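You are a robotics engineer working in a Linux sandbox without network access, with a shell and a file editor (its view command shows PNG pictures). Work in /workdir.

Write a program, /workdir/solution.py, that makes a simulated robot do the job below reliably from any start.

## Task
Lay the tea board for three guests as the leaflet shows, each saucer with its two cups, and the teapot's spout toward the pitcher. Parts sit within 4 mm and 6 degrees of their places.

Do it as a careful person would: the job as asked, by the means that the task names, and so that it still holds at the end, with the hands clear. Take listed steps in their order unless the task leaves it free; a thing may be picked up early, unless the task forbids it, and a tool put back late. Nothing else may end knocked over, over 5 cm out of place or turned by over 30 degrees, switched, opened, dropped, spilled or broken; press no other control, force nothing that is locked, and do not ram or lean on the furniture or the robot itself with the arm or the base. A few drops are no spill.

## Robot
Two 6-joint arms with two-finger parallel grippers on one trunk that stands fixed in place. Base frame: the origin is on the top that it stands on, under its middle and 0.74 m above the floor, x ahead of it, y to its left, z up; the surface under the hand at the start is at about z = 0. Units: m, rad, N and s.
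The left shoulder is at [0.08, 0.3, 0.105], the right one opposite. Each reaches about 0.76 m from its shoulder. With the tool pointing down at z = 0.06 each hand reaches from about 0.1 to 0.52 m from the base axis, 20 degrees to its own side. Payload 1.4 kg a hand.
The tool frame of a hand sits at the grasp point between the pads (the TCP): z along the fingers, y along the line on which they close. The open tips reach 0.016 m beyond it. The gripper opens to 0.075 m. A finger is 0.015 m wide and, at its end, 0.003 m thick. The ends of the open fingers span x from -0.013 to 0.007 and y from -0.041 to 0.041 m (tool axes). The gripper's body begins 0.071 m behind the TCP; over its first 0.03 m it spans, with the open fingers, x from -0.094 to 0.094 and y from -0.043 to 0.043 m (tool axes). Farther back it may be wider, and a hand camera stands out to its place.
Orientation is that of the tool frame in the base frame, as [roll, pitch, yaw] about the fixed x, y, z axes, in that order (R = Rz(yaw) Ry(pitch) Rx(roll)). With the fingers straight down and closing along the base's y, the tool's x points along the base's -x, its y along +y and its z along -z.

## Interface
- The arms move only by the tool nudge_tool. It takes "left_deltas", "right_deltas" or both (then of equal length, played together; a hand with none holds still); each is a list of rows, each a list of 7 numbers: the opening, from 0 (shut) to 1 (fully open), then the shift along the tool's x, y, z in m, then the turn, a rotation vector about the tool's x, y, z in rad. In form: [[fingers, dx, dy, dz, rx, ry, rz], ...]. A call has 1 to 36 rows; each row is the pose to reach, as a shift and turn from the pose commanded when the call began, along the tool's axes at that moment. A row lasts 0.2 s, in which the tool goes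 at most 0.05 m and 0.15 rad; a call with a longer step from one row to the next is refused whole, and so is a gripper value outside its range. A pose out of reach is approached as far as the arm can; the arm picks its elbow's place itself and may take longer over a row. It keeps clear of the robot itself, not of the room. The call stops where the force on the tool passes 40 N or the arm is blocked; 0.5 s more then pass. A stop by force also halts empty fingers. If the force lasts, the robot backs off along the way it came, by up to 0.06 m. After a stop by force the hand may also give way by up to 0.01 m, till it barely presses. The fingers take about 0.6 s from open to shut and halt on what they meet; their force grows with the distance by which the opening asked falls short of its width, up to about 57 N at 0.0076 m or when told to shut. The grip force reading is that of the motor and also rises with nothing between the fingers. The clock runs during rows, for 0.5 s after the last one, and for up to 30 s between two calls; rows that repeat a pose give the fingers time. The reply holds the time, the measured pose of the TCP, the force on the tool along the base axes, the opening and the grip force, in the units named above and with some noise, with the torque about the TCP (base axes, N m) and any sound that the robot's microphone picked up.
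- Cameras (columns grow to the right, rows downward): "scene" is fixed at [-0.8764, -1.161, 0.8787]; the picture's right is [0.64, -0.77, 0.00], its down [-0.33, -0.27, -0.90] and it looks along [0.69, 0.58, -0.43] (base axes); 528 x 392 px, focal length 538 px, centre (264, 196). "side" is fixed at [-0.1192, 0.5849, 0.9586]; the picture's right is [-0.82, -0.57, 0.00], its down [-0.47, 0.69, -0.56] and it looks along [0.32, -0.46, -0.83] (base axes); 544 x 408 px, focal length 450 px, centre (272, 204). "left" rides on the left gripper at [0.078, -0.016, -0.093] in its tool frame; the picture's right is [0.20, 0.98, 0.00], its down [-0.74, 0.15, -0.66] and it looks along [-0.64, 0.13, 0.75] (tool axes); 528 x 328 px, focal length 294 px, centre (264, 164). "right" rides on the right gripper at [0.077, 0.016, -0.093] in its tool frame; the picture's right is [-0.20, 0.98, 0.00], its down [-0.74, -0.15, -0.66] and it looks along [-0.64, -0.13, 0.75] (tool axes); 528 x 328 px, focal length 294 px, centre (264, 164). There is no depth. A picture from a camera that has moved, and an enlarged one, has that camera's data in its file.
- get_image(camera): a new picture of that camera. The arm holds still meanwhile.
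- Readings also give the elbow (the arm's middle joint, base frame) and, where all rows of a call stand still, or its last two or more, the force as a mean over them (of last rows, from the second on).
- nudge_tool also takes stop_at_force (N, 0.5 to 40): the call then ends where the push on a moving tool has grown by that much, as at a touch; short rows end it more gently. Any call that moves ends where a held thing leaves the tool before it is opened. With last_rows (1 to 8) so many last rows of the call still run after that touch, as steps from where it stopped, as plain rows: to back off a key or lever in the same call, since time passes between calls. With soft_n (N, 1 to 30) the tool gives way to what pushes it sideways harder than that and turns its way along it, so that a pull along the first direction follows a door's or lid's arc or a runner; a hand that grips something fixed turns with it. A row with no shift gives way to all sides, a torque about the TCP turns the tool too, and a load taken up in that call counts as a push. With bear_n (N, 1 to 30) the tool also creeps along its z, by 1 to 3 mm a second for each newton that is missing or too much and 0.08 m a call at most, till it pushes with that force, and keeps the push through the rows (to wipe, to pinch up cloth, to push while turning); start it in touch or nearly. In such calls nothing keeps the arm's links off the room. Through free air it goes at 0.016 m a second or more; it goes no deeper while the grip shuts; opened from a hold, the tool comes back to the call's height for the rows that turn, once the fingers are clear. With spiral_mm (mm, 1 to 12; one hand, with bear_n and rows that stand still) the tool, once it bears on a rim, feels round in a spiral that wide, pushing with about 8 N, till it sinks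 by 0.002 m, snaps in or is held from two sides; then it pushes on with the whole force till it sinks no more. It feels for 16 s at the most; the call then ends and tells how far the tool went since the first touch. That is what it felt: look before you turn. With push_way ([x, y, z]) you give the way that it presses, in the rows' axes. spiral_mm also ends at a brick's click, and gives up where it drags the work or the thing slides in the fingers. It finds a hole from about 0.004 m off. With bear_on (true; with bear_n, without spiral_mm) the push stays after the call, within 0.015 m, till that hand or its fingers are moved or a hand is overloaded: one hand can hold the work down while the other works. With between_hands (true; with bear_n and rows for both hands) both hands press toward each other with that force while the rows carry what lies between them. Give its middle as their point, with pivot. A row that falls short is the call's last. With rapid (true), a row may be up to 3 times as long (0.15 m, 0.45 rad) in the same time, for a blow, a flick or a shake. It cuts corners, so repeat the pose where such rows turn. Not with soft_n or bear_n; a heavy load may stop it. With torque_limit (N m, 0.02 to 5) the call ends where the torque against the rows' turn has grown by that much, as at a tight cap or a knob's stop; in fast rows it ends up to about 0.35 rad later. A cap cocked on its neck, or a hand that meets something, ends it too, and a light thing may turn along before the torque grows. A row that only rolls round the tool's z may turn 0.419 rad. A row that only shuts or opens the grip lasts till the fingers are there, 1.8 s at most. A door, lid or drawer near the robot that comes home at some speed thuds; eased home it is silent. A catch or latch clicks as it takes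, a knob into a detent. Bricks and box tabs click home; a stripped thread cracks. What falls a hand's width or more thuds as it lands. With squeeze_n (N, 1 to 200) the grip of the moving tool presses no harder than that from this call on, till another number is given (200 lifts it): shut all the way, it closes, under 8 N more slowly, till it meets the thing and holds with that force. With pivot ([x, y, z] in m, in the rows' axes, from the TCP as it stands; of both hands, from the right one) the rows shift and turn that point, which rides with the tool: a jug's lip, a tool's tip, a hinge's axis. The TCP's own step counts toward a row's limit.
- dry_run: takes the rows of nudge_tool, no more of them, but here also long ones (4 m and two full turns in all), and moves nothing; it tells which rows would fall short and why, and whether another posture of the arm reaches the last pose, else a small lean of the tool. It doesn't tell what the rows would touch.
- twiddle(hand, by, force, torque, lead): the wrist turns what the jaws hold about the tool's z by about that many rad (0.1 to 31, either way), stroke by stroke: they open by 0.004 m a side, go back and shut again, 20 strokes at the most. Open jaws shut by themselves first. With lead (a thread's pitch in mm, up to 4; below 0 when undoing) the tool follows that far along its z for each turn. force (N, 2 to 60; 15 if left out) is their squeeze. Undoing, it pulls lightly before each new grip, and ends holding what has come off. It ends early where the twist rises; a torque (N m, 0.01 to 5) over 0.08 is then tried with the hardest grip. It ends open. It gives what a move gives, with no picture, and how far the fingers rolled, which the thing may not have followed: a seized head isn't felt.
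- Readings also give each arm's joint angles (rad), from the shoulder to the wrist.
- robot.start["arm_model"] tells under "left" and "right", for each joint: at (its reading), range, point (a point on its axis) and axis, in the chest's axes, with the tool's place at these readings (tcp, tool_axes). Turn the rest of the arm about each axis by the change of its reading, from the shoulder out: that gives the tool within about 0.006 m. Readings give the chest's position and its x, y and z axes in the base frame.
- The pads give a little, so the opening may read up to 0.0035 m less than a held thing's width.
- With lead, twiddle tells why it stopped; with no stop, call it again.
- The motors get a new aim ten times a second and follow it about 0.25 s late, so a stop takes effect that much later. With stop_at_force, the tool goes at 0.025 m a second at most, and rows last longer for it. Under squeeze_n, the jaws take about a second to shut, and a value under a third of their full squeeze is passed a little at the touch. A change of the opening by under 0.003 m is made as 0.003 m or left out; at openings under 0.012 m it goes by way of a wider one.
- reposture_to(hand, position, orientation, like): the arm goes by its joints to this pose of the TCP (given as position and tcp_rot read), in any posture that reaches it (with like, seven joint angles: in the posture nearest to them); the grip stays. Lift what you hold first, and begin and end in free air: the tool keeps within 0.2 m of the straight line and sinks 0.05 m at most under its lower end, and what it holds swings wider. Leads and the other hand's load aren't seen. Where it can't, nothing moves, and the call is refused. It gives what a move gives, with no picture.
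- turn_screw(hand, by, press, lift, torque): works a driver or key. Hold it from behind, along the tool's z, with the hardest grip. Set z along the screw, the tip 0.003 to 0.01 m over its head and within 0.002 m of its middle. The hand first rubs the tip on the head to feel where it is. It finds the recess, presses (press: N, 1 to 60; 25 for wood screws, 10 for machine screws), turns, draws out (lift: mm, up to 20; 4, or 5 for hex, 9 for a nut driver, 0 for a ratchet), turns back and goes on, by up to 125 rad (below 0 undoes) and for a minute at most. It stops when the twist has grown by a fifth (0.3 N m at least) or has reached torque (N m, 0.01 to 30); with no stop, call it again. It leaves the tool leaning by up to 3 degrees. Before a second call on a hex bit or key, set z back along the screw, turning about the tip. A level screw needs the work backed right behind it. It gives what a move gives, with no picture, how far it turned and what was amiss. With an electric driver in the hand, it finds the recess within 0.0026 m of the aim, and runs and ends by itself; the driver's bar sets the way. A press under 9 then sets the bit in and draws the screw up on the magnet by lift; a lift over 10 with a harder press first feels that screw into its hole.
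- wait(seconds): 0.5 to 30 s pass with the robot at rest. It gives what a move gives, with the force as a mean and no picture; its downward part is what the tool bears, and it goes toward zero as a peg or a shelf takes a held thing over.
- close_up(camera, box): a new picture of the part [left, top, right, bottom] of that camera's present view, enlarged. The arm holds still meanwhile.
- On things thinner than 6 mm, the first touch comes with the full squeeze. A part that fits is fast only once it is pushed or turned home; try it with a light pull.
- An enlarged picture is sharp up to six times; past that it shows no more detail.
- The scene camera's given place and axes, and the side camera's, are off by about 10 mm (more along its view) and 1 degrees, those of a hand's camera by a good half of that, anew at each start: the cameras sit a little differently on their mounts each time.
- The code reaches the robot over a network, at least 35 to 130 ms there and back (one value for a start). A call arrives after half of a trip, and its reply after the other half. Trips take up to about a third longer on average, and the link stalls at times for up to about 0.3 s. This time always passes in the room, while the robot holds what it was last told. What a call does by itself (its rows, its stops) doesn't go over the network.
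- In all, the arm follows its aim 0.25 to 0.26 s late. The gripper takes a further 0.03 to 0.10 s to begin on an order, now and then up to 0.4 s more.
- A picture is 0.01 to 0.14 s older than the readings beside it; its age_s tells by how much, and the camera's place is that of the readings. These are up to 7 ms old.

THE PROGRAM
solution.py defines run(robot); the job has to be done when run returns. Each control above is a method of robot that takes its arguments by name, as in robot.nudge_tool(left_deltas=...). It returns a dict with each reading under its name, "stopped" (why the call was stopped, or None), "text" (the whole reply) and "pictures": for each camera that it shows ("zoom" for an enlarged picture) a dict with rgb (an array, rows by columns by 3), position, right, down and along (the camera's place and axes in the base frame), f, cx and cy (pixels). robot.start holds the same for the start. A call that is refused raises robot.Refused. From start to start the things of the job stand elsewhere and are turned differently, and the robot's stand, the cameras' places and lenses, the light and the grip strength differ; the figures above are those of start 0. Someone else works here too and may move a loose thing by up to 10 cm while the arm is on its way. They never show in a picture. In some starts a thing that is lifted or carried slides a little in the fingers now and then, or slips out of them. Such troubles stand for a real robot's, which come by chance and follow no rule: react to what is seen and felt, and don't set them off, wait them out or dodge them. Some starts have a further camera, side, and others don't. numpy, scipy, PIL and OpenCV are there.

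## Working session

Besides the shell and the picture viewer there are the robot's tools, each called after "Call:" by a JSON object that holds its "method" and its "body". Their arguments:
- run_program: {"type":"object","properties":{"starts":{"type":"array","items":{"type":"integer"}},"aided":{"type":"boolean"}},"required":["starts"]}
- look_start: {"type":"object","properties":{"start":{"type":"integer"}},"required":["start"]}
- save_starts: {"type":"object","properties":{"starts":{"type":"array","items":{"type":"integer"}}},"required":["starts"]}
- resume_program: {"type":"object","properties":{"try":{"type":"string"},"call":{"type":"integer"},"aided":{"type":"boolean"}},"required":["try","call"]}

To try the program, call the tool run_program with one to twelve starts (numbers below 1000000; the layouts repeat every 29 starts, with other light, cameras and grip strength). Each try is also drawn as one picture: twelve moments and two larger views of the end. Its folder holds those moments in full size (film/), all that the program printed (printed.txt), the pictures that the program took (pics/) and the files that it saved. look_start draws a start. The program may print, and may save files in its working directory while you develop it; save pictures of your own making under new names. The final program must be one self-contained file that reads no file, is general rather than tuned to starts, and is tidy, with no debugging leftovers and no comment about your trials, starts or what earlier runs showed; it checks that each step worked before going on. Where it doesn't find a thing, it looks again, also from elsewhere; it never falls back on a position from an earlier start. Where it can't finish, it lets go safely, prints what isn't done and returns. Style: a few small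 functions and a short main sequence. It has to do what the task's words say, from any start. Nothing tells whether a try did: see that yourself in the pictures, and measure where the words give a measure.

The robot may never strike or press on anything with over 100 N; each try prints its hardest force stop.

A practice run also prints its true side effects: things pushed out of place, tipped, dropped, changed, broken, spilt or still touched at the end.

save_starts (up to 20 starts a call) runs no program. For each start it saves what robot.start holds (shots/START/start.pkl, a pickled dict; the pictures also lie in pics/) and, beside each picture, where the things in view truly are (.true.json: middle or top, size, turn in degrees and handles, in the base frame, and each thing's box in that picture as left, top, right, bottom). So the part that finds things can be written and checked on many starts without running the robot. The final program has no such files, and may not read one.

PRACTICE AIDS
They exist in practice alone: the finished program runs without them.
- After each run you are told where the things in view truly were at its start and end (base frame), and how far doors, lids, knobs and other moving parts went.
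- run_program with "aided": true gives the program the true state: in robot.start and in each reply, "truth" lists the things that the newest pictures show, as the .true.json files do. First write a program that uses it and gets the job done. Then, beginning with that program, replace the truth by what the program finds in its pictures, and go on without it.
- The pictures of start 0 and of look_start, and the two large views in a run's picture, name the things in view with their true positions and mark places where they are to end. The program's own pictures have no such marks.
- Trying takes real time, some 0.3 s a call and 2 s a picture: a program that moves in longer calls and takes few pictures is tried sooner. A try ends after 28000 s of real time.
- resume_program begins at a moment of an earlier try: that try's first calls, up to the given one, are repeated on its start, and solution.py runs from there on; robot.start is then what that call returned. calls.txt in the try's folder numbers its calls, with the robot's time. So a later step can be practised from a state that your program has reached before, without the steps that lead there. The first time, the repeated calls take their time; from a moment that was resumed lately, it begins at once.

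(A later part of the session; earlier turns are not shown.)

```bash
cd /workdir/dev; cat src/p9*.py; cat hooks.py mk.py ed.py lg.sh
```

```text
# ---------------------------------------------------------------- the job

AIM_TO_TAKE = np.array([2 * MM, 2 * MM, 2 * MM, 2 * DEG, 2 * DEG, 2 * DEG])
AIM_TO_PUT = np.array([0.9 * MM, 0.9 * MM, 2.5 * MM, 1 * DEG, 1 * DEG, 0.8 * DEG])
TRIES_TO_ENTER = np.array([(0, 0), (0, 0), (1, 1), (-1, -1), (1, -1), (-1, 1)]) * MM


def mirrored(arm, posture):
    return np.array(posture) * [arm.sign, 1, 1, 1, arm.sign, arm.sign]


class Job:
    """The steps of the job. One arm works at a time, while the other is parked."""

    def __init__(self, robot):
        self.robot, self.world = robot, World()
        self.arms = [Arm(robot, self.world.filter, side) for side in ("left", "right")]
        self.board, *self.parts = self.world.things.values()
        self.busy = None

    def travel(self, arm, posture):
        """Takes an arm to a posture, with the other one out of its way."""
        if self.busy not in (None, arm):
            self.park()
        self.busy = arm
        arm.follow(*plan_route(self.world, arm, posture))

    def park(self):
        if self.busy:
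            self.travel(self.busy, mirrored(self.busy, PARK))
        self.busy = None

    def look(self, arm, *watched, anew=False):
        """Refines what is near by a new picture. Fails if a watched thing, or one on the table, is not there."""
        view = arm.look()
        for thing in self.world.near(arm.pose[:3, 3], watched):
            missed = self.world.track(view, thing, anew and thing in watched) is False
            if missed and thing.held:
                raise Failed(f"the {thing.name} has shifted in the fingers")
            if missed and (thing in watched or thing.parent is None):
                thing.lose()
                self.world.find([thing], [view], 0.45)
                if not arm.load or thing in watched:
                    raise Failed(f"the {thing.name} is not where it was")

    def survey(self):
        """Sweeps both cameras over the table and finds the board, the leaflet and the parts."""
        world, views = self.world, []
        for arm in self.arms:
            world.check_fingers(View(arm, self.robot.start["pictures"][arm.side]))
            for posture in SCAN:
                arm.follow(mirrored(arm, posture))
                views.append(arm.look())
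            arm.opening, arm.table_hue = 1.0, table_hue(views[-len(SCAN):])
        world.find([self.board], views)
        if not self.board.known:
            self.search(self.board)
        world.find_leaflet(views)
        for least in (0.55, 0.25):
            world.find([part for part in self.parts if not part.known], views, least)

    def views_of(self, point, sides, distance=0.3):
        """Pictures of a point from several sides, taken as they are asked for."""
        for arm, posture in lookouts(self.world, self.arms, point, distance)[:sides]:
            self.travel(arm, posture)
            yield arm.look()

    def search(self, thing):
        """Looks for a thing round where it last was, then all over the table."""
        world, views = self.world, []
        aims = [((x, y, 0), 1) for y in np.arange(-0.6, 0.7, 0.2) for x in (0.2, 0.4, 0.6)]
        if thing.seen_at is not None:
            aims.insert(0, (thing.seen_at[:3, 3] * [1, 1, 0], 3))
        for view in (view for aim in aims for view in self.views_of(*aim)):
            views.append(view)
            if self.board.known:
                world.track(view, self.board)
                world.find_on_seat(view, thing)
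            if not thing.known:
                world.find([thing], views[-2:], 0.45)
            if thing.known:
                return
        world.find([thing], views)
        if not thing.known:
            raise Failed(f"the {thing.name} is not to be seen")

    def approach(self, arm, thing, pose, gap):
        """Brings the hand to a pose on a thing, and looks at the thing twice on the way."""
        arm.opening = gap / FULL_GAP
        arm.tried.append(thing.pose @ pose)
        self.travel(arm, arm.joints(standoff(thing.pose @ pose)))
        self.look(arm, thing, anew=True)
        relief = Relief(self.world.solids(but=None if gap else thing))
        off = length(step_of(inv(arm.pose) @ standoff(thing.pose @ pose)))
        if off > 0.7 or effort(arm, thing.pose @ pose, gap, thing.way_up, relief) == np.inf:
            raise Failed(f"the {thing.name} has to be taken in another way")
        if off > 0.15:
            arm.glide(standoff(thing.pose @ pose))
        try:
            arm.glide(standoff(thing.pose @ pose, 0.4))
            self.look(arm, thing)
            arm.glide(thing.pose @ pose, 0.3)
            arm.creep(thing.pose @ pose, PINCH, AIM_TO_TAKE, 2)
            note("grasp", arm, thing, pose)
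            if np.linalg.norm(arm.miss(thing.pose @ pose, PINCH)[:3]) > 4 * MM:
                raise Failed(f"the fingers can't get at the {thing.name}")
        except Failed:
            arm.withdraw()
            raise

    def take(self, thing, move):
        """Picks a thing up."""
        arm, kind, lift = move.arm, thing.kind, thing.way_up
        self.approach(arm, thing, move.pick, kind.open_gap)
        arm.grip(0)
        if abs(arm.gap - (kind.width - 1) * MM) > 5 * MM:
            arm.grip(kind.open_gap)
            arm.withdraw()
            raise Failed(f"the fingers missed the {thing.name}")
        arm.load = thing
        thing.hold(arm.hand, move.level, move.grip)
        arm.glide(shift(z=lift) @ arm.pose)

    def drag(self, thing):
        """Drags a thing over the table to where it can be taken."""
        arm, press, way = plan_drag(self.world, self.arms, thing)
        self.approach(arm, thing, inv(thing.pose) @ shift(z=6 * MM) @ thing.pose @ press, 0)
        hand = shift(z=-3.5 * MM) @ thing.pose @ press
        arm.glide(hand, 0.2)
        arm.glide(way @ hand, 0.25)
        arm.glide(shift(z=0.02) @ arm.pose)
        thing.local = way @ thing.local
        thing.lose()

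    def put(self, arm):
        """Sets the held thing into its seat."""
        thing = arm.load
        rim, drop = thing.kind.depth * MM, thing.kind.drop * MM

        def hand(height, aside=(0, 0)):
            return shift(*aside, height) @ thing.target @ inv(thing.local)

        arm.tried.append(hand(drop))
        self.travel(arm, arm.joints(hand(rim + 0.015)))
        self.look(arm, thing, thing.support, anew=True)
        if effort(arm, hand(drop), thing.kind.free_gap, 0, Relief(self.world.solids(but=thing)), below=-MM) == np.inf:
            raise Failed(f"the {thing.name} has slid too far in the fingers")
        if length(step_of(inv(arm.pose) @ hand(rim + 0.015))) > 1.5:
            self.travel(arm, arm.joints(hand(rim + 0.015)))
        for aside in TRIES_TO_ENTER:
            arm.glide(hand(rim + 0.004, aside))
            self.look(arm, thing, thing.support)
            arm.creep(hand(rim + 0.003, aside), thing.local, AIM_TO_PUT, 5)
            note("lower", arm, thing, hand(0))
            if arm.lower(hand(rim - 4.5 * MM, aside), thing.local, wriggle=True):
                for height in (*np.arange(rim - 0.01, drop + 0.003, -0.014), drop - 1 * MM):
                    arm.lower(shift(z=-arm.miss(hand(height), thing.local)[2]) @ arm.pose, thing.local)
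                note("release", arm, thing, hand(0))
                return self.let_go(arm, thing.support)
            note("blocked", arm, thing, hand(0))
            arm.glide(shift(z=0.008) @ arm.pose)
            thing.loosen(thing.play())
        raise Failed(f"the {thing.name} does not go into its seat")

    def put_aside(self, arm, spot):
        """Sets the held thing down on the table."""
        thing = arm.load
        self.travel(arm, arm.joints(shift(z=0.02) @ spot @ inv(thing.local)))
        with suppress(Failed):
            self.look(arm, thing)
        arm.glide(shift(z=0.005) @ spot @ inv(thing.local))
        arm.glide(shift(z=-1 * MM) @ spot @ inv(thing.local), 0.2)
        self.let_go(arm, None)

    def let_go(self, arm, support):
        """Opens the fingers, draws the hand back and looks at what it has set down."""
        thing, arm.load = arm.load, None
        arm.assume(arm.q)
        thing.release(support)
        arm.grip(thing.kind.free_gap)
        arm.withdraw()
        self.look(arm, thing, anew=True)
        note("placed", arm, thing)

    def free_hand(self):
        """Sets down what a failed step has left in the hand, or takes a shut hand up."""
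        arm = self.busy
        if arm and arm.load:
            self.put_aside(arm, nearest_spot(self.world, arm))
        elif arm and arm.opening == 0:
            arm.withdraw()
            arm.grip(FULL_GAP)

    def advance(self, part):
        """Does the next thing that brings a part nearer to its seat."""
        self.free_hand()
        for thing in self.world.things.values():
            if not thing.known:
                self.search(thing)
        if not part.is_seated():
            top = self.world.top_of(part)
            move = plan_move(self.world, self.arms, top, aside=top is not part)
            if move.cost == np.inf:
                return self.drag(top)
            self.take(top, move)
            if move.spot is not None:
                return self.put_aside(move.arm, move.spot)
            self.put(move.arm)
        part.placed = part.is_seated()

    def lay(self, part):
        """Brings a part to its seat, and tries again where a step fails."""
        trouble = "it does not sit right"
        for arm in self.arms:
            arm.tried.clear()
        for _ in range(14):
            try:
                self.advance(part)
            except Failed as failure:
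                trouble = failure
                note("trouble", part, trouble)
            if part.placed:
                return
        raise Failed(f"gave up on the {part.name}: {trouble}")

    def inspect(self):
        """Looks over the laid board from several sides. A part is lost if most views show it out of its place."""
        votes = dict.fromkeys(self.parts, 0)
        for y in (0.09, -0.09):
            for view in self.views_of(moved(self.board.pose, np.array([[0, y, 0.04]]))[0], 3, 0.23):
                self.world.track(view, self.board)
                for part in self.parts:
                    part.placed = False
                    seen = self.world.track(view, part)
                    good = seen and part.is_seated(allowance=1.3)
                    note("vote", part, seen, good)
                    votes[part] += 0 if seen is None else 1 if good else -1
                    if not part.is_seated():
                        part.bed()
                    part.placed = True
        for part in self.parts:
            if votes[part] < 0:
                part.lose()
        note("inspected", self, votes)

    def finish(self):
        """Lets go of anything that is still held, takes the hands clear and tells what is left."""
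        with suppress(Failed):
            self.free_hand()
        with suppress(Failed):
            if self.busy and self.busy.load:
                self.busy.glide(shift(z=-0.3) @ self.busy.pose, stop_at_force=12)
                self.let_go(self.busy, None)
        with suppress(Failed):
            self.park()
        left = [part.name for part in self.parts if not part.placed]
        print("Not in place: " + ", ".join(left) if left else "The tea board is laid.")


def run(robot):
    job = Job(robot)
    try:
        job.survey()
        for _ in range(3):
            for part in job.parts:
                if not part.placed:
                    job.lay(part)
            job.inspect()
            if all(part.placed for part in job.parts):
                break
    except Failed as trouble:
        print("Stopped:", trouble)
    job.finish()


# ---------------------------------------------------------------- development hooks
import pickle, time, traceback
np.set_printoptions(precision=1, suppress=True, linewidth=200)
cv2.setNumThreads(1)
DEV = dict(calls=0, t=0.0, log=None, tracks=[], votes={})


def say(*a):
    if DEV["log"] is None: DEV["log"] = open("log.txt", "w")
    if DEV["tracks"]: print("      see", *DEV["tracks"], file=DEV["log"]); DEV["tracks"].clear()
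    if a != ("",): print(f"[{DEV['calls']} {DEV['t']:.0f}s]", *a, flush=True, file=DEV["log"])


def mmdeg(T): return step_of(T) / spread(MM, DEG)
def short(n): return "".join(w[0] for w in n.split()) if " " in n else n
def tilt_of(G): return round(np.arctan2(-G[2, 0], -G[2, 2]) / DEG)


def note(tag, *a):
    if tag == "track":
        v, t, f, first, (turn, shifts) = a; ok = not (f.hits < 0.5 or f.surprise > 40)
        extra = f"<{'T' if not np.allclose(turn, np.eye(4)) else 'W'}{shifts}:{first.hits:.2f}/{first.surprise:.0f}{mmdeg(pose_of(f.step))}>" if shifts else ""
        DEV["tracks"].append(f"{'' if ok else '!'}{short(t.name)}:{f.count}/{f.hits:.2f}/{f.fill:.1f}/{f.surprise:.0f}{extra}")
    elif tag == "drag": say("DRAG", a[0].name, a[1][0], a[1][-1][:2, 3] * 1e3 if len(a[1]) > 1 else "")
    elif tag == "inspected":
        say("INSPECT", *[f"{short(t.name)}:{DEV['votes'].get(t)}" for t in a[1]]); DEV["votes"] = {}
        for t, s in a[1].items():
            if s < 0: say("LOST", t.name)
    elif tag == "vote": DEV["votes"][a[0]] = DEV["votes"].get(a[0], "") + ("." if a[1] is None else "+" if a[2] else "x" if a[1] else "!")
    elif tag == "play":
        arm, steps, options, r = a
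        if r["stopped"] or "spiral_mm" in options or "reach" in r["text"]: say("STOP", r["stopped"], "|", [l for l in r["text"].split("\n") if not l.startswith(("left_", "right_", "time", "chest"))][:1])
    elif tag == "plan":
        t, here, there, m = a
        if m.cost == np.inf: return say("PLAN none", t.name, [min(c.min() for c in e.values()) for e in (here, there)], t.pose[:3, 3] * 1e3)
        say("PLAN", t.name, f"{m.cost:.1f}", m.arm.side, "tilt", tilt_of(t.pose @ m.pick), tilt_of((t.target if m.spot is None else m.spot) @ m.grip), "at", t.pose[:3, 3] * 1e3, "" if m.spot is None else ("spot", m.spot[:2, 3] * 1e3))
    elif tag == "route":
        if a[2] < 0.012: say("route tight", len(a[1]))
    elif tag == "grasp":
        arm, t, m = a; say("grasp", arm.miss(t.pose @ m, PINCH) / spread(MM, DEG))
    elif tag in ("lower", "blocked", "release"):
        arm, t, h = a; say(tag, arm.miss(h, t.local) / spread(MM, DEG), "F", np.array(DEV["last"][arm.side + "_ft_force"]), f"gap {arm.gap * 1e3:.1f}")
    elif tag == "circle": say("   circle", f"{a[1] * 1e3:.1f}", a[2][:3] * 1e3, a[3] / spread(MM, DEG), "F", np.array(DEV["last"][a[0].side + "_ft_force"]))
    elif tag == "placed":
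        arm, t = a; say("PLACED" if t.is_seated() else "PUT" if t.parent else "ASIDE", t.name, mmdeg(inv(t.target) @ t.pose) if t.parent else "")
    elif tag == "trouble": say("TROUBLE", a[0].name, a[1])
    elif tag == "find" and DEV["calls"] > 70: say("find", a[1].name, f"{a[2]:.2f}", a[3], a[4], a[5][:3, 3] * 1e3)


class Recorder:
    def __init__(self, robot):
        self.robot, self.start, self.Refused = robot, robot.start, robot.Refused
        self.file = open("rec.pkl", "wb"); self.dump("start", {}, robot.start)
    def dump(self, name, kw, r):
        light = dict(r, pictures={c: {k: v for k, v in p.items() if k != "rgb"} for c, p in r.get("pictures", {}).items()})
        pickle.dump((name, kw, light), self.file); self.file.flush()
    def __getattr__(self, name):
        def call(**kw):
            if DEV["tracks"]: say("")
            r = getattr(self.robot, name)(**kw); DEV["calls"] += 1; DEV["t"] = r.get("time", DEV["t"])
            if name != "get_image": DEV["last"] = r
            self.dump(name, kw, r)
            if DEV["t"] > 1500: raise TimeoutError("dev limit")
            return r
        return call


def dump_look(job, arm, seen={}):
    if "looks" not in DEV: DEV["looks"] = open("looks.pkl", "wb")
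    pickle.dump(dict(call=DEV["calls"], side=arm.side, q=arm.q, gap=arm.gap, mount=arm.camera.local, camera=arm.camera.pose, hue=arm.table_hue, load=arm.load and arm.load.name, poses={t.name: t.pose for t in job.world.known()}, seen={t.name: v for t, v in seen.items()}), DEV["looks"]); DEV["looks"].flush()


plain_look = Job.look
def dumped_look(job, arm, *a, **k):
    try: return plain_look(job, arm, *a, **k)
    finally: dump_look(job, arm)
Job.look = dumped_look
plain_views = Job.views_of
def dumped_views(job, *a):
    for view in plain_views(job, *a):
        try: yield view
        finally: dump_look(job, view.arm)
Job.views_of = dumped_views
plain_run = run
def run(robot):
    t0 = time.time()
    try: plain_run(Recorder(robot))
    except Exception: say(traceback.format_exc()); print("CRASH", traceback.format_exc()[-200:])
    say("END real", round(time.time() - t0), "cpu", round(time.process_time()))
import glob,sys
def source(*extra): return ''.join(open(f).read() for f in sorted(glob.glob('/workdir/dev/src/p*.py'))+['/workdir/dev/'+e for e in extra]).rstrip()+'\n'
if __name__=='__main__':
    open('/workdir/dev/core.py','w').write(source())
    if len(sys.argv)>1: open('/workdir/solution.py','w').write(source(*[a for a in sys.argv[1:] if a!='final']))
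def sub(f,*pairs):
    p='/workdir/dev/'+(f if '/' in f or f.endswith('.py') else [x for x in __import__('glob').glob('/workdir/dev/src/'+f+'_*.py')][0][13:]); s=open(p).read()
    for a,b in zip(pairs[::2],pairs[1::2]):
        assert s.count(a)==1,(s.count(a),a); s=s.replace(a,b)
    open(p,'w').write(s)
def between(f,a,b,new):
    p=__import__('glob').glob('/workdir/dev/src/'+f+'_*.py')[0]; s=open(p).read(); i=s.index(a); j=s.index(b,i) if b else len(s); open(p,'w').write(s[:i]+new+s[j:])
#!/bin/bash
# lg.sh run [from-pattern] : the log without routine lines
sed -n "/${2:-.}/,\$p" /workdir/runs/$1/log.txt | grep -v "^      see" | grep -v " find " | grep -v "circle 2.2\|\] grasp\|\] lower\|\] release" | sed 's/  */ /g' | cut -c1-${3:-150} | awk '{k=$0; sub(/^\[[^]]*\]/,"",k); if (c[k]++<2) print}'
```

```bash
cd /workdir/dev; ./lg.sh 026_start3 | tail -70; cat replay.py tr.py u3.py ov.py
```

```text
[40 58s] PLAN pan 1.2 left tilt -5 -5 at [100.6 136.6 0. ] 
[60 114s] PLACED pan [ 0.4 -0. -0. -0. 0.1 -0.6]
[60 114s] PLAN grate 2.4 right tilt 15 15 at [ 521. -187.3 0. ] ('spot', array([169.7, 129.7]))
[78 144s] ASIDE grate 
[78 144s] PLAN grate 1.0 left tilt 15 15 at [170. 130.2 0.1] 
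[101 186s] PUT grate [-0.3 0.4 2.1 -0.2 2.3 0.2]
[101 186s] PLAN grate 1.1 left tilt -7 -5 at [412.6 320.1 33.9] 
[119 211s] PLACED grate [-0.1 0.4 0.2 0.1 0.3 -0. ]
[119 211s] PLAN teapot 1.5 left tilt -15 -15 at [374. 7.1 -0. ] 
[140 245s] PLACED teapot [ 0.9 -0.2 0. 0.1 0.4 -0.9]
[142 252s] PLAN infuser 1.2 left tilt 35 35 at [ 358. -203.6 -0. ] 
[162 281s] PLACED infuser [ 0.3 0.3 0.1 0. -0.1 0.1]
[162 281s] PLAN lid 1.1 left tilt -30 -30 at [237. -65.8 -0.1] 
[181 312s] PLACED lid [ 0.2 0.4 0.1 0.2 -0.1 0.2]
[181 312s] PLAN pitcher 1.0 left tilt 30 30 at [532.6 45.8 0. ] 
[198 336s] PLACED pitcher [-0.2 0. -0.1 0. 0. -0.7]
[198 336s] PLAN strainer 1.2 left tilt 40 40 at [564.9 -66. 0. ] 
[216 359s] PLACED strainer [ 0.2 -0.3 0. -0. 0.1 0. ]
[216 359s] PLAN block 4.8 left tilt -10 -10 at [156.8 258.4 0.2] ('spot', array([169.7, 129.7]))
[230 379s] ASIDE block 
[230 379s] PLAN block 1.4 left tilt 25 25 at [169.4 128.9 0. ] 
[249 410s] circle 3.5 [ 0.8 -0.3 3.4] [-3.8 -0.9 -0.5 -0.4 0.1 -0.4] F [-0.9 0.3 7.9]
[253 417s] circle 3.5 [-1.4 0.2 3.5] [-0.5 0.1 2.1 0.1 0.1 0.1] F [-0.8 0.2 12. ]
[257 420s] PUT block [ 1. -0.1 5.5 -0.8 -9.3 0. ]
[257 420s] PLAN block 1.8 left tilt 59 50 at [413.3 436.7 19.8] 
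[276 445s] circle 3.5 [5.4 0.1 6.8] [ 3.9 0. 6.2 0.2 -2.3 -0.8] F [-3.9 -0.4 4.1]
[280 448s] PUT block [ 4.7 0.6 5.6 -0.5 -11. -2.5]
[280 448s] PLAN block 2.0 left tilt 11 0 at [416.9 437.5 19.9] 
[299 470s] PLACED block [-0.9 0. -0. 0.1 -0. -0.2]
[299 470s] PLAN scoop 3.0 left tilt -20 70 at [498.6 348. 5.6] 
[314 494s] circle 3.5 [3.1 0.3 3.8] [ 2.4 1.6 3.3 1.1 -1.6 -0.8] F [2.2 1. 2.6]
[315 496s] circle 5.0 [2.4 1.6 3.3] [-1.2 -0.5 -1.1 0.3 -0.8 -0.7] F [1.7 1. 0.8]
[323 507s] PLACED scoop [-0.2 -0.3 0.3 0. -0.1 1.1]
[323 507s] PLAN brush 2.9 left tilt 0 0 at [498.2 283.6 5.7] ('spot', array([140.8, 91.3]))
[337 531s] ASIDE brush 
[337 531s] PLAN brush 1.8 left tilt -30 60 at [140.3 91.7 6. ] 
[353 556s] circle 3.5 [3.5 1.5 3.9] [ 2. 1.2 3.8 1.1 -1.8 -0.3] F [3. 0.6 1.6]
[354 558s] circle 5.0 [2. 1.2 3.8] [ 2.3 0.4 3.8 1.1 -2.1 -0.3] F [2.3 1.6 0.2]
[355 559s] blocked [ 2.9 -1. 39.8 1. -2.6 -0.3] F [-1.1 0.1 2.1] gap 11.5
[363 569s] circle 3.5 [2.2 0.4 3.1] [ 2. 1. 2.9 0.6 -1.5 -0.5] F [2.9 2.5 0. ]
[364 572s] circle 5.0 [2. 1. 2.9] [ 1.4 -0.7 2.5 0.5 -1.6 -0.5] F [2.7 2.7 0.3]
[365 573s] blocked [ 2. -1.9 39. 0.4 -1.9 -0.6] F [-0.7 -0.8 0.3] gap 11.5
[373 583s] circle 3.5 [2.8 1.9 4.3] [ 2.1 2.2 4.2 1. -1.3 0. ] F [1.8 0.5 1.1]
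[374 586s] circle 5.0 [2.1 2.2 4.2] [ 2.3 -0.1 4.1 1.2 -1.7 -0. ] F [2.6 1.5 1.3]
[375 586s] blocked [ 3. 1.4 41. 1.5 -1.8 0.2] F [2. 0.2 0.5] gap 11.5
[386 599s] circle 3.5 [2.7 1.4 4. ] [ 2.1 0.9 4. 1. -1.3 -0. ] F [2.1 0.7 2.6]
[387 601s] circle 5.0 [2.1 0.9 4. ] [ 1.1 0.5 4. 1.1 -1.4 -0. ] F [2.9 0.3 1. ]
[388 602s] blocked [ 0.3 -0.2 41. 1.4 -1.6 -0.1] F [-0.7 -0.9 -1.4] gap 11.5
[397 613s] circle 3.5 [2.6 1.7 4.8] [ 2.7 1.6 4.8 0.7 -1.5 0. ] F [2.9 1.8 0.6]
[398 616s] circle 5.0 [2.7 1.6 4.8] [ 1.5 0.5 4.6 0.8 -1.7 -0.1] F [2.8 1.6 0.8]
[399 617s] blocked [ 3.1 -0.3 42.1 0.9 -1.9 0. ] F [ 0.1 -1.2 -2.3] gap 11.5
[407 627s] circle 3.5 [3. 1.7 3.9] [ 1.5 0.2 3.9 0.9 -1.5 -0.6] F [ 1.8 1.7 -0.1]
[408 629s] circle 5.0 [1.5 0.2 3.9] [ 1.9 0.4 3.7 0.7 -1.5 -0.3] F [3.5 0.9 0.7]
[409 630s] blocked [ 1. 0.8 39.9 0.7 -1.7 -0.5] F [ 0.7 -0.7 -1.1] gap 11.5
[410 631s] TROUBLE brush the brush does not go into its seat
[410 631s] TROUBLE brush there is no room for the brush
[410 631s] TROUBLE brush there is no room for the brush
[411 634s] STOP stopped in row 3 (left hand): the force on the tool changed by as much as was asked; the commanded pose now lies on the row's line, as
[414 637s] ASIDE brush 
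[415 642s] END real 882 cpu 72
"""Replays a run with its own solution.py (or with core.py + hooks if 'new'), dumping the looks."""
import sys,os,pickle,importlib.util,numpy as np
from PIL import Image
class Done(BaseException): pass
def records(run):
    f=open(f'{run}/rec.pkl','rb'); out=[]
    while True:
        try: out.append(pickle.load(f))
        except EOFError: return out
import functools,glob
@functools.cache
def files(run):
    F=sorted((f for f in glob.glob(f'{run}/pics/*.png') if '/000_' not in f),key=lambda f:int(os.path.basename(f).split('_')[0]))
    return dict(zip([k for k,r in enumerate(records(run)) if r[0] in('get_image','close_up')],F))
def with_pics(run,k,r):
    for c,p in r.get('pictures',{}).items(): p['rgb']=np.array(Image.open(files(run)[k] if k else f'{run}/pics/000_{c}.png'))[...,:3]
    return r
class Stub:
    Refused=Done
    def __init__(s,run,last=None): s.run,s.R,s.k=run,records(run)[:last],0; s.start=with_pics(run,0,s.R[0][2])
    def __getattr__(s,name):
        def call(**kw):
            s.k+=1
            if s.k>=len(s.R) or s.R[s.k][0]!=name: print('replay ends at',s.k,name); raise Done
            r=s.R[s.k][2]; return with_pics(s.run,s.k,dict(r,pictures={c:dict(p) for c,p in r.get('pictures',{}).items()}))
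        return call
def module(path):
    spec=importlib.util.spec_from_file_location('sol',path); m=importlib.util.module_from_spec(spec); sys.modules['sol']=m; spec.loader.exec_module(m); return m
if __name__=='__main__':
    run=os.path.abspath(sys.argv[1]); m=module(run+'/solution.py'); stub=Stub(run); f=open(run+'/looks.pkl','wb'); look=m.Job.look
    def dumped(job,arm,*a,**k):
        out=look(job,arm,*a,**k); pickle.dump(dict(call=stub.k,side=arm.side,q=arm.q,gap=arm.gap,mount=arm.camera.local,camera=arm.camera.pose,hue=arm.table_hue,load=arm.load and arm.load.name,poses={t.name:t.pose for t in job.world.known()},seen={t.name:v for t,v in out[1].items()}),f); return out
    m.Job.look=dumped; m.note=lambda *a:None
    try: m.plain_run(stub)
    except Done: pass
"""tr.py run first last word...: calls with the truth of things"""
from replay import *
np.set_printoptions(precision=1,suppress=True,linewidth=200)
R=records('/workdir/runs/'+sys.argv[1])
for k in range(int(sys.argv[2]),int(sys.argv[3])+1):
    n,kw,r=R[k]; T=[t for t in r.get('truth',[]) if any(w in t['name'] for w in sys.argv[4:])]; s=''
    for h in('left','right'):
        if h+'_deltas' in kw: s=f"{len(kw[h+'_deltas'])} {np.array(kw[h+'_deltas'][-1])*[1,1e3,1e3,1e3,57,57,57]} p{np.array(r[h+'_position'])*1e3} F{np.array(r[h+'_ft_force'])} g{r[h+'_finger_gap']*1e3:.1f}"
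    print(k,s or n,*[f"{t['name'].split()[-1]}{[round(c*1e3) for c in t['centre']]} y{t['yaw']:.0f} t{t['tilt']} z{[round(c*1e3) for c in t['foot_top_z']]}" for t in T] if n=='get_image' else '')
from ov import *
np.set_printoptions(precision=1,suppress=True,linewidth=200)
run='/workdir/runs/'+sys.argv[1]; L=looks(run); R=records(run); name=sys.argv[2].replace('_',' ')
for c in map(int,sys.argv[3:]):
    l=L[c]; H=l['camera']@inv(l['mount']); P=l['poses'][name]; B=l['poses']['board']
    tips=np.array([[x,s*(l['gap']/2+1.3*MM),13.9*MM] for s in(-1,1) for x in(-4.7*MM,6*MM)])
    T=[t for t in R[c][2].get('truth',[]) if name.split()[-1] in t['name']]
    print(c,'tips in thing',(moved(inv(P)@H,tips)*1e3).ravel(),'\n   thing in board',step_of(inv(B)@P)/spread(MM,DEG),'board z',B[2,3]*1e3,'true',[np.array(t['foot_top_z'])*1e3 for t in T],[np.array(t['centre'])*1e3 for t in T])
"""ov.py run call[:thing]... : overlays from looks.pkl, enlarged round a thing"""
import sys,pickle,types; from core import *; from mont import mont,Image; from replay import records,files
def looks(run):
    f=open(f'{run}/looks.pkl','rb'); out={}
    while True:
        try: l=pickle.load(f); out[l['call']]=l
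        except EOFError: return out
def scene(run,l,R):
    W=World(); p=dict(next(iter(R[l['call']][2]['pictures'].values())),rgb=np.array(Image.open(files(run)[l['call']]))[...,:3])
    arm=types.SimpleNamespace(q=l['q'],gap=l['gap'],table_hue=l['hue'],camera=types.SimpleNamespace(pose=l['camera'],local=l['mount']))
    for n,T in l['poses'].items(): W.things[n].local,W.things[n].known=T,True
    return W,View(arm,p)
def draw(W,v,focus=None,size=640,marks=True):
    back=inv(v.arm.camera.pose); c,s=np.zeros(2),size/528; h=int(size*328/528)
    if focus:
        t=W.things[focus]; u=v.pixels(moved(back@t.pose,t.shape.skin)); w=np.ptp(u,axis=0).max()*1.25+20; s=size/w; c=(u.min(0)+u.max(0))/2-w/2; h=size
    g=(v.rgb/max(np.percentile(v.rgb,99),60)).clip(0,1)**0.6*255
    im=cv2.warpAffine(g.astype('u1'),np.array([[s,0,-c[0]*s],[0,s,-c[1]*s]]),(size,h),flags=cv2.INTER_CUBIC)
    for t in W.known() if marks else []:
        T=back@t.pose
        if not v.contains(moved(T,t.shape.skin)).any(): continue
        for u in (v.pixels(moved(T,v.edges(t.shape,T,W.screens(v,t))[0]))-c)*s: cv2.circle(im,(int(u[0]*16),int(u[1]*16)),14,(255,255,0) if t.name==focus else (0,255,255),-1,cv2.LINE_AA,4)
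    return im
if __name__=='__main__':
    run='/workdir/runs/'+sys.argv[1]; L=looks(run); R=records(run); ims=[]
    for a in sys.argv[2:]:
        c,_,f=a.partition(':'); raw=c.endswith('r'); c=min(L,key=lambda k:abs(k-int(c.rstrip('r')))); im=draw(*scene(run,L[c],R),f.replace('_',' ') or None,marks=not raw); cv2.putText(im,str(c),(5,20),0,.7,(255,0,255),2); ims.append(im)
    Image.fromarray(mont(ims,2 if len(ims)<5 else 3)).save('a.png')
```

```bash
cd /workdir/dev; ./lg.sh 026_start7 | tail -60; ls ../runs/026_start3 ../runs/026_start3/film; du -sh ../runs; df -h /workdir | tail -1
```

```text
[40 59s] PLAN pan 1.0 right tilt 10 10 at [ 172.1 -489.1 0.1] 
[59 111s] PLACED pan [ 0.8 0.4 0.2 -0.2 0. 0. ]
[59 111s] PLAN grate 1.3 right tilt -10 -10 at [ 337.5 -493. 0. ] 
[79 142s] circle 3.5 [-0.5 3. 3.2] [ 0.8 0.2 -0.7 0.5 -0.1 0.1] F [4.9 0.3 0.8]
[84 147s] PLACED grate [-0.1 -0. 0.1 -0.1 0.3 0. ]
[84 147s] PLAN teapot 1.4 right tilt 25 25 at [ 461.3 -504.8 -0.1] 
[104 173s] PLACED teapot [ 0.1 0.1 -0.1 -0.3 -0. -0.4]
[104 173s] PLAN infuser 0.8 right tilt 20 20 at [ 290.5 -701.9 -0. ] 
[124 202s] PLACED infuser [ 0.5 0.2 0. 0.1 -0. 0.1]
[124 202s] PLAN lid 1.8 right tilt 45 44 at [ 593.8 -589.8 0. ] 
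[142 225s] PLACED lid [-0.3 0.3 -0.1 0. -0.1 -0.3]
[142 225s] PLAN pitcher 0.9 right tilt 25 25 at [ 549.7 -413.5 -0.1] 
[160 248s] PLACED pitcher [ 0.1 -0. -0.1 0.1 -0.2 0.1]
[160 248s] PLAN none strainer [np.float64(inf), np.float64(0.22706484953739256)] [ 664.4 -467.6 -0. ]
[160 248s] DRAG strainer 1.0314850601075678 [-46. -38.6]
[173 268s] PLAN strainer 1.1 right tilt 35 35 at [ 623.2 -497.4 -0. ] 
[193 292s] PLACED strainer [-0.2 -0.4 -0. -0.1 0.1 -0.4]
[193 292s] PLAN block 1.3 right tilt 35 35 at [ 388.1 -729.2 -0.1] 
[211 321s] circle 3.5 [2.2 0.7 2.9] [ 2.8 0.8 2.1 0.1 -0.9 -0.1] F [3.3 1.7 3.1]
[215 328s] circle 3.5 [ 4.5 -0.5 6.2] [ 4.9 0.9 5.7 -0.2 -2.2 -0.8] F [ 0.2 -0.8 8.8]
[219 331s] PLACED block [ 0.4 0.5 -0. 0.1 0. -1. ]
[219 331s] PLAN scoop 3.2 left tilt 40 40 at [ 521. -108.7 5.8] ('spot', array([338.9, 342.1]))
[235 362s] ASIDE scoop 
[235 362s] PLAN scoop 2.0 left tilt -30 60 at [339.2 342. 6.1] 
[257 400s] circle 3.5 [ 3.9 -1.1 6.4] [ 2.7 -2.3 6.1 -1.3 -2. 0.6] F [ 2.4 -3.1 4.9]
[261 404s] PUT scoop [ -1.2 0.2 1.2 -0.3 -10.9 0.8]
[261 404s] PLAN none scoop [np.float64(inf), np.float64(0.3933557825987895)] [435.9 -58.8 25.3]
[261 404s] TROUBLE scoop no hand can take it to its place
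[261 404s] PLAN none scoop [np.float64(inf), np.float64(0.3933557825987895)] [435.9 -58.8 25.3]
[261 404s] TROUBLE scoop no hand can take it to its place
[262 415s] END real 610 cpu 62
../runs/026_start3:
calls.txt
film
film.png
log.txt
looks.pkl
pics
printed.txt
rec.pkl
solution.py

../runs/026_start3/film:
00_0s.png
01_27s.png
02_56s.png
03_109s.png
04_141s.png
05_182s.png
06_215s.png
07_276s.png
08_345s.png
09_430s.png
10_531s.png
11_642s.png
1.4G	../runs
/dev/vda        252G  3.0G   79G   4% /
```

```bash
cd /workdir/dev; export OMP_NUM_THREADS=1 OPENBLAS_NUM_THREADS=1; sed -n '/PLAN brush 1.8/,/\[376/p' ../runs/026_start3/log.txt | cut -c1-220; python tr.py 026_start3 338 376 brush block | cut -c1-230
```

```text
[337 531s] PLAN brush 1.8 left tilt -30 60 at [140.3  91.7   6. ] 
      see board:192/0.92/0.9/6 brush:170/0.98/0.9/4
      see board:80/0.93/0.7/3 brush:201/0.94/0.7/9
[342 537s] grasp [ 0.   0.3 -0.1 -0.   0.3 -0.1]
      see teapot:87/0.86/0.9/8 scoop:77/0.92/0.4/2 brush:98/0.84/0.7/5<W2.5:0.70/7[-10.3  -1.3   1.6  -0.8   7.7   3.7]> block:52/0.81/0.8/3 lid:55/0.91/0.6/1
      see teapot:97/0.84/1.0/3 scoop:32/0.96/0.5/2 brush:96/0.88/0.6/11 block:103/0.92/0.9/5
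[350 550s] lower [ 0.4 -0.5 42.8 -0.1  0.1 -0.4] F [0.2 0.1 1.7] gap 11.5
[352 553s]    circle 2.2 [ 3.2 -0.3  4. ] [ 3.5  1.5  3.9  0.9 -1.6 -0.3] F [2.1 1.5 1.4]
[353 556s]    circle 3.5 [3.5 1.5 3.9] [ 2.   1.2  3.8  1.1 -1.8 -0.3] F [3.  0.6 1.6]
[354 558s]    circle 5.0 [2.  1.2 3.8] [ 2.3  0.4  3.8  1.1 -2.1 -0.3] F [2.3 1.6 0.2]
[355 559s] blocked [ 2.9 -1.  39.8  1.  -2.6 -0.3] F [-1.1  0.1  2.1] gap 11.5
      see teapot:84/0.86/1.0/4 scoop:42/0.93/0.6/2 brush:97/0.86/0.6/4 block:87/0.88/1.0/1 infuser:40/0.94/0.1/2
[360 563s] lower [-0.7  0.2 42.3 -0.   0.4 -0.1] F [-0.9 -0.8  1.6] gap 11.5
[362 567s]    circle 2.2 [ 2.  -0.2  2.9] [ 2.2  0.4  3.1  0.2 -1.2 -0.5] F [1.6 2.  0.4]
[363 569s]    circle 3.5 [2.2 0.4 3.1] [ 2.   1.   2.9  0.6 -1.5 -0.5] F [2.9 2.5 0. ]
[364 572s]    circle 5.0 [2.  1.  2.9] [ 1.4 -0.7  2.5  0.5 -1.6 -0.5] F [2.7 2.7 0.3]
[365 573s] blocked [ 2.  -1.9 39.   0.4 -1.9 -0.6] F [-0.7 -0.8  0.3] gap 11.5
      see teapot:78/0.85/1.0/3 scoop:55/0.96/0.6/2 brush:98/0.83/0.6/2<W2.5:0.78/1[ 6.2  0.3  0.6  0.5 -4.5 -3.7]> block:68/0.93/0.9/1 infuser:37/0.86/0.1/0
[370 577s] lower [ 0.4  0.5 43.4 -0.1  0.2 -0.1] F [-0.8  1.4 -0.4] gap 11.5
[372 580s]    circle 2.2 [2.  0.5 4.1] [ 2.8  1.9  4.3  0.9 -1.1 -0.1] F [1.6 2.  0. ]
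[373 583s]    circle 3.5 [2.8 1.9 4.3] [ 2.1  2.2  4.2  1.  -1.3  0. ] F [1.8 0.5 1.1]
[374 586s]    circle 5.0 [2.1 2.2 4.2] [ 2.3 -0.1  4.1  1.2 -1.7 -0. ] F [2.6 1.5 1.3]
[375 586s] blocked [ 3.   1.4 41.   1.5 -1.8  0.2] F [2.  0.2 0.5] gap 11.5
      see teapot:85/0.81/1.0/1 scoop:58/0.86/0.5/3 brush:103/0.82/0.6/4 block:93/0.86/1.0/1 infuser:35/0.97/0.1/1
[383 592s] lower [-0.4 -0.8 43.1  0.  -0.1  0.1] F [1.3 1.  1. ] gap 11.5
[385 596s]    circle 2.2 [2.2 1.4 3.8] [ 2.7  1.4  4.   1.  -1.1 -0. ] F [1.9 1.9 0.3]
[386 599s]    circle 3.5 [2.7 1.4 4. ] [ 2.1  0.9  4.   1.  -1.3 -0. ] F [2.1 0.7 2.6]
[387 601s]    circle 5.0 [2.1 0.9 4. ] [ 1.1  0.5  4.   1.1 -1.4 -0. ] F [2.9 0.3 1. ]
[388 602s] blocked [ 0.3 -0.2 41.   1.4 -1.6 -0.1] F [-0.7 -0.9 -1.4] gap 11.5
      see teapot:78/0.83/1.0/2 scoop:82/0.85/0.5/2 brush:102/0.88/0.7/4<W2.5:0.82/20[ 1.6  1.1  0.6  0.4 -0.3  6.3]> block:90/0.91/1.0/4 infuser:33/0.90/0.0/1
[394 607s] lower [ 0.9 -1.2 42.8  0.1  0.2 -0.4] F [ 0.6  0.3 -1.1] gap 11.5
[396 611s]    circle 2.2 [2.5 0.8 4.5] [ 2.6  1.7  4.8  0.6 -1.3  0. ] F [2.1 1.7 2.6]
[397 613s]    circle 3.5 [2.6 1.7 4.8] [ 2.7  1.6  4.8  0.7 -1.5  0. ] F [2.9 1.8 0.6]
[398 616s]    circle 5.0 [2.7 1.6 4.8] [ 1.5  0.5  4.6  0.8 -1.7 -0.1] F [2.8 1.6 0.8]
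[399 617s] blocked [ 3.1 -0.3 42.1  0.9 -1.9  0. ] F [ 0.1 -1.2 -2.3] gap 11.5
      see teapot:86/0.87/1.0/2 scoop:44/0.89/0.6/2 brush:97/0.83/0.7/4 block:96/0.88/1.0/2
[404 621s] lower [-0.4  1.3 43.2  0.3 -0.1 -0.1] F [-0.4 -0.1  1.3] gap 11.5
[406 624s]    circle 2.2 [1.9 1.1 3.8] [ 3.   1.7  3.9  0.4 -1.4 -0.2] F [1.2 0.6 0.6]
[407 627s]    circle 3.5 [3.  1.7 3.9] [ 1.5  0.2  3.9  0.9 -1.5 -0.6] F [ 1.8  1.7 -0.1]
[408 629s]    circle 5.0 [1.5 0.2 3.9] [ 1.9  0.4  3.7  0.7 -1.5 -0.3] F [3.5 0.9 0.7]
[409 630s] blocked [ 1.   0.8 39.9  0.7 -1.7 -0.5] F [ 0.7 -0.7 -1.1] gap 11.5
[410 631s] TROUBLE brush the brush does not go into its seat
[410 631s] TROUBLE brush there is no room for the brush
[410 631s] TROUBLE brush there is no room for the brush
[410 631s] TROUBLE brush there is no room for the brush
[410 631s] TROUBLE brush there is no room for the brush
[410 631s] TROUBLE brush there is no room for the brush
[410 631s] TROUBLE brush there is no room for the brush
[410 631s] TROUBLE brush there is no room for the brush
[410 631s] TROUBLE brush there is no room for the brush
[410 631s] TROUBLE brush there is no room for the brush
[410 631s] TROUBLE brush there is no room for the brush
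[410 631s] TROUBLE brush there is no room for the brush
[410 631s] TROUBLE brush there is no room for the brush
[411 634s] STOP stopped in row 3 (left hand): the force on the tool changed by as much as was asked; the commanded pose now lies on the row's line, as far along as the tool got | ["left joints allow a turn about the tool
      see teapot:79/0.87/1.0/3 scoop:169/0.83/0.7/6
[414 637s] ASIDE brush 
[415 642s] END real 882 cpu 72
338 6 [  0.3 -27.4   1.7  -7.4  -0.5  29.9   0.1] p[183.  139.   83.8] F[-1.5  0.2 -1.5] g24.4
339 get_image block[416, 440, 39] y-91 t0 z[14, 64] brush[188, 145, 6] y-36 t90 z[0, 12]
340 3 [  0.3 -14.1   1.   36.1  -0.3   0.8   0.1] p[178.9 136.1  45.7] F[-0.8 -0.4  1.5] g24.4
341 get_image block[416, 440, 39] y-91 t0 z[14, 64] brush[188, 145, 6] y-36 t90 z[0, 12]
342 4 [ 0.3 -9.7 -0.8 23.2  0.1 -0.2  0.2] p[177.6 133.   20.6] F[-0.1 -0.2  1.9] g24.4
343 2 [0. 0. 0. 0. 0. 0. 0.] p[177.1 132.3  20.4] F[-0.8  0.4 -0.5] g11.5
344 2 [  0.    7.6   0.  -13.    0.    0.   -0. ] p[177.2 131.6  34.1] F[ 0.9  0.4 -1. ] g11.5
345 24 [   0.  -275.8   21.8 -267.6   14.   -82.7   55.8] p[385.2 439.8 128.6] F[-1.7  0.1  1.4] g11.5
346 get_image block[416, 440, 39] y-91 t0 z[14, 64] brush[396, 441, 145] y-90 t0 z[80, 210]
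347 4 [ 0.   9.8  0.4 12.1  2.5 -7.   2.8] p[390.2 441.9 113. ] F[-0.2  0.3  1. ] g11.5
348 get_image block[416, 440, 39] y-91 t0 z[14, 64] brush[400, 440, 131] y-93 t7 z[66, 197]
349 2 [ 0.  -0.4  0.2  2.1  0.9 -3.5  0.8] p[392.  443.1 113.6] F[-0.5 -0.1  1.2] g11.5
350 1 [ 0.   0.7 -1.2  0.8 -0.1 -0.2 -0. ] p[393.  441.6 112.5] F[0.2 0.1 1.7] g11.5
351 2 [ 0.   7.1  0.1  2.  -0.5 -0.1 -0. ] p[394.7 441.2 109.1] F[-0.4  0.2  2.9] g11.5
352 10 [ 0.   1.5 -0.  -1.2 -0.  -0.   0. ] p[394.7 442.8 109. ] F[2.1 1.5 1.4] g11.5
353 10 [ 0.   1.5 -0.9 -1.2 -0.  -0.   0. ] p[393.1 442.3 108.9] F[3.  0.6 1.6] g11.5
354 10 [ 0.   1.2 -0.7 -0.6 -0.  -0.   0. ] p[393.1 441.4 108.9] F[2.3 1.6 0.2] g11.5
355 1 [ 0.  -8.7  1.3  2.  -0.2 -2.   1.3] p[393.4 440.1 109.3] F[-1.1  0.1  2.1] g11.5
356 2 [ 0.  -7.6  0.4 -2.4 -0.  -0.  -0. ] p[393.9 440.5 116.3] F[-1.2 -0.1 -1.9] g11.5
357 2 [ 0.   2.8  1.1 -0.6  0.2  2.5 -1.3] p[392.8 441.3 115.1] F[-1.3  0.9 -2. ] g11.5
358 get_image block[417, 440, 39] y-91 t0 z[14, 64] brush[400, 440, 134] y-94 t10 z[69, 199]
359 2 [ 0.   2.2 -0.2  1.6 -0.1 -3.5  0.3] p[392.9 442.  112.3] F[-0.3  0.2  2.1] g11.5
360 1 [ 0.  -0.6 -0.5  0.7  0.1 -0.5 -0. ] p[393.3 441.7 112. ] F[-0.9 -0.8  1.6] g11.5
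361 2 [ 0.   6.4 -0.5  2.3 -0.1 -0.4  0. ] p[395.2 441.2 108.1] F[-0.8  1.1  2.3] g11.5
362 10 [ 0.   1.2 -0.  -0.7 -0.   0.  -0. ] p[395.  441.9 108.2] F[1.6 2.  0.4] g11.5
363 10 [ 0.   1.2 -0.3 -0.7 -0.   0.  -0. ] p[394.6 442.2 108. ] F[2.9 2.5 0. ] g11.5
364 10 [ 0.   1.2 -0.6 -0.7 -0.   0.  -0. ] p[393.9 440.6 107.6] F[2.7 2.7 0.3] g11.5
365 1 [ 0.  -6.9 -0.   1.3  0.2 -1.6  0.8] p[394.3 439.6 108.6] F[-0.7 -0.8  0.3] g11.5
366 2 [ 0.  -7.7  0.4 -2.  -0.   0.  -0. ] p[394.6 439.7 116.9] F[ 0.3  0.1 -0.7] g11.5
367 2 [ 0.   3.1  2.8  0.8 -0.5  2.1 -0.8] p[394.6 442.3 115.1] F[-2.1 -2.1 -1.5] g11.5
368 get_image block[417, 440, 39] y-91 t0 z[14, 64] brush[401, 441, 135] y-94 t14 z[70, 199]
369 3 [ 0.   3.1 -0.3 -1.6 -3.   4.9 -1.6] p[392.8 443.  110.9] F[ 0.9  0.3 -1.6] g11.5
370 1 [ 0.  -1.4 -0.7 -1.5 -0.2 -0.2  0.1] p[391.5 441.8 113.2] F[-0.8  1.4 -0.4] g11.5
371 2 [ 0.   7.3  0.2  3.2 -0.1 -0.1  0.1] p[393.4 442.3 109.4] F[-1.2  0.5  3.1] g11.5
372 10 [ 0.   1.3 -0.3 -0.6 -0.  -0.  -0. ] p[393.9 443.5 109.5] F[1.6 2.  0. ] g11.5
373 10 [ 0.   1.4 -1.  -1.  -0.  -0.  -0. ] p[393.  443.7 109.4] F[1.8 0.5 1.1] g11.5
374 10 [ 0.   1.3 -1.2 -0.6 -0.  -0.  -0. ] p[393.  441.2 109.3] F[2.6 1.5 1.3] g11.5
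375 1 [ 0.  -8.9  1.5  1.4 -0.5 -1.6  1.2] p[392.5 441.5 110.7] F[2.  0.2 0.5] g11.5
376 2 [ 0.  -7.6  0.4 -2.6 -0.  -0.   0. ] p[392.7 441.5 117.3] F[ 0.7  0.1 -3.2] g11.5
```

View /workdir/runs/026_start3/film.png

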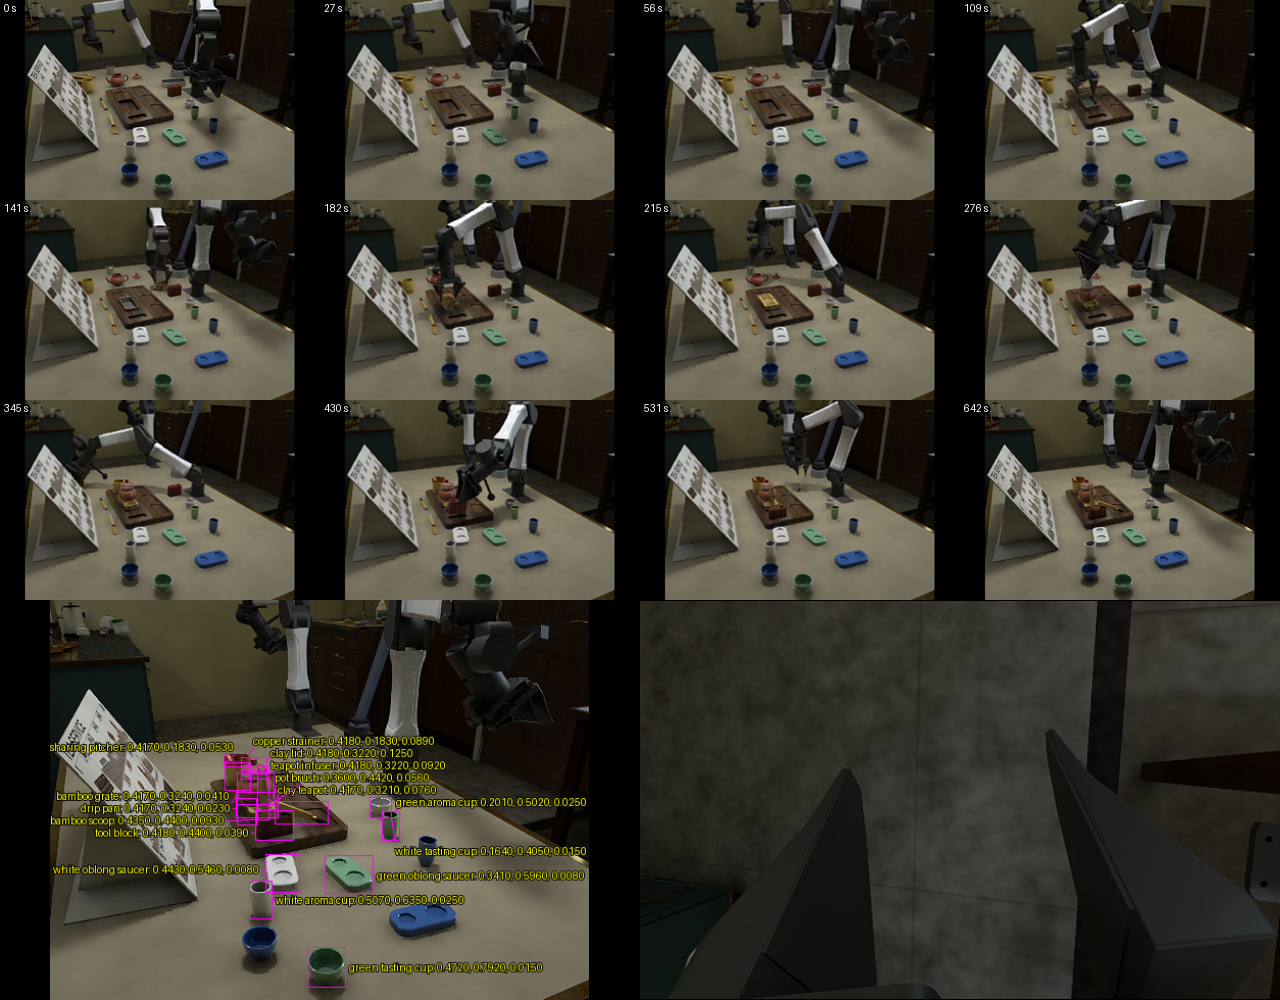

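```bash
cd /workdir/dev; export OMP_NUM_THREADS=1 OPENBLAS_NUM_THREADS=1; python mk.py; python ov.py 026_start3 346r 346 348r 348
```

```text
(no output)
```

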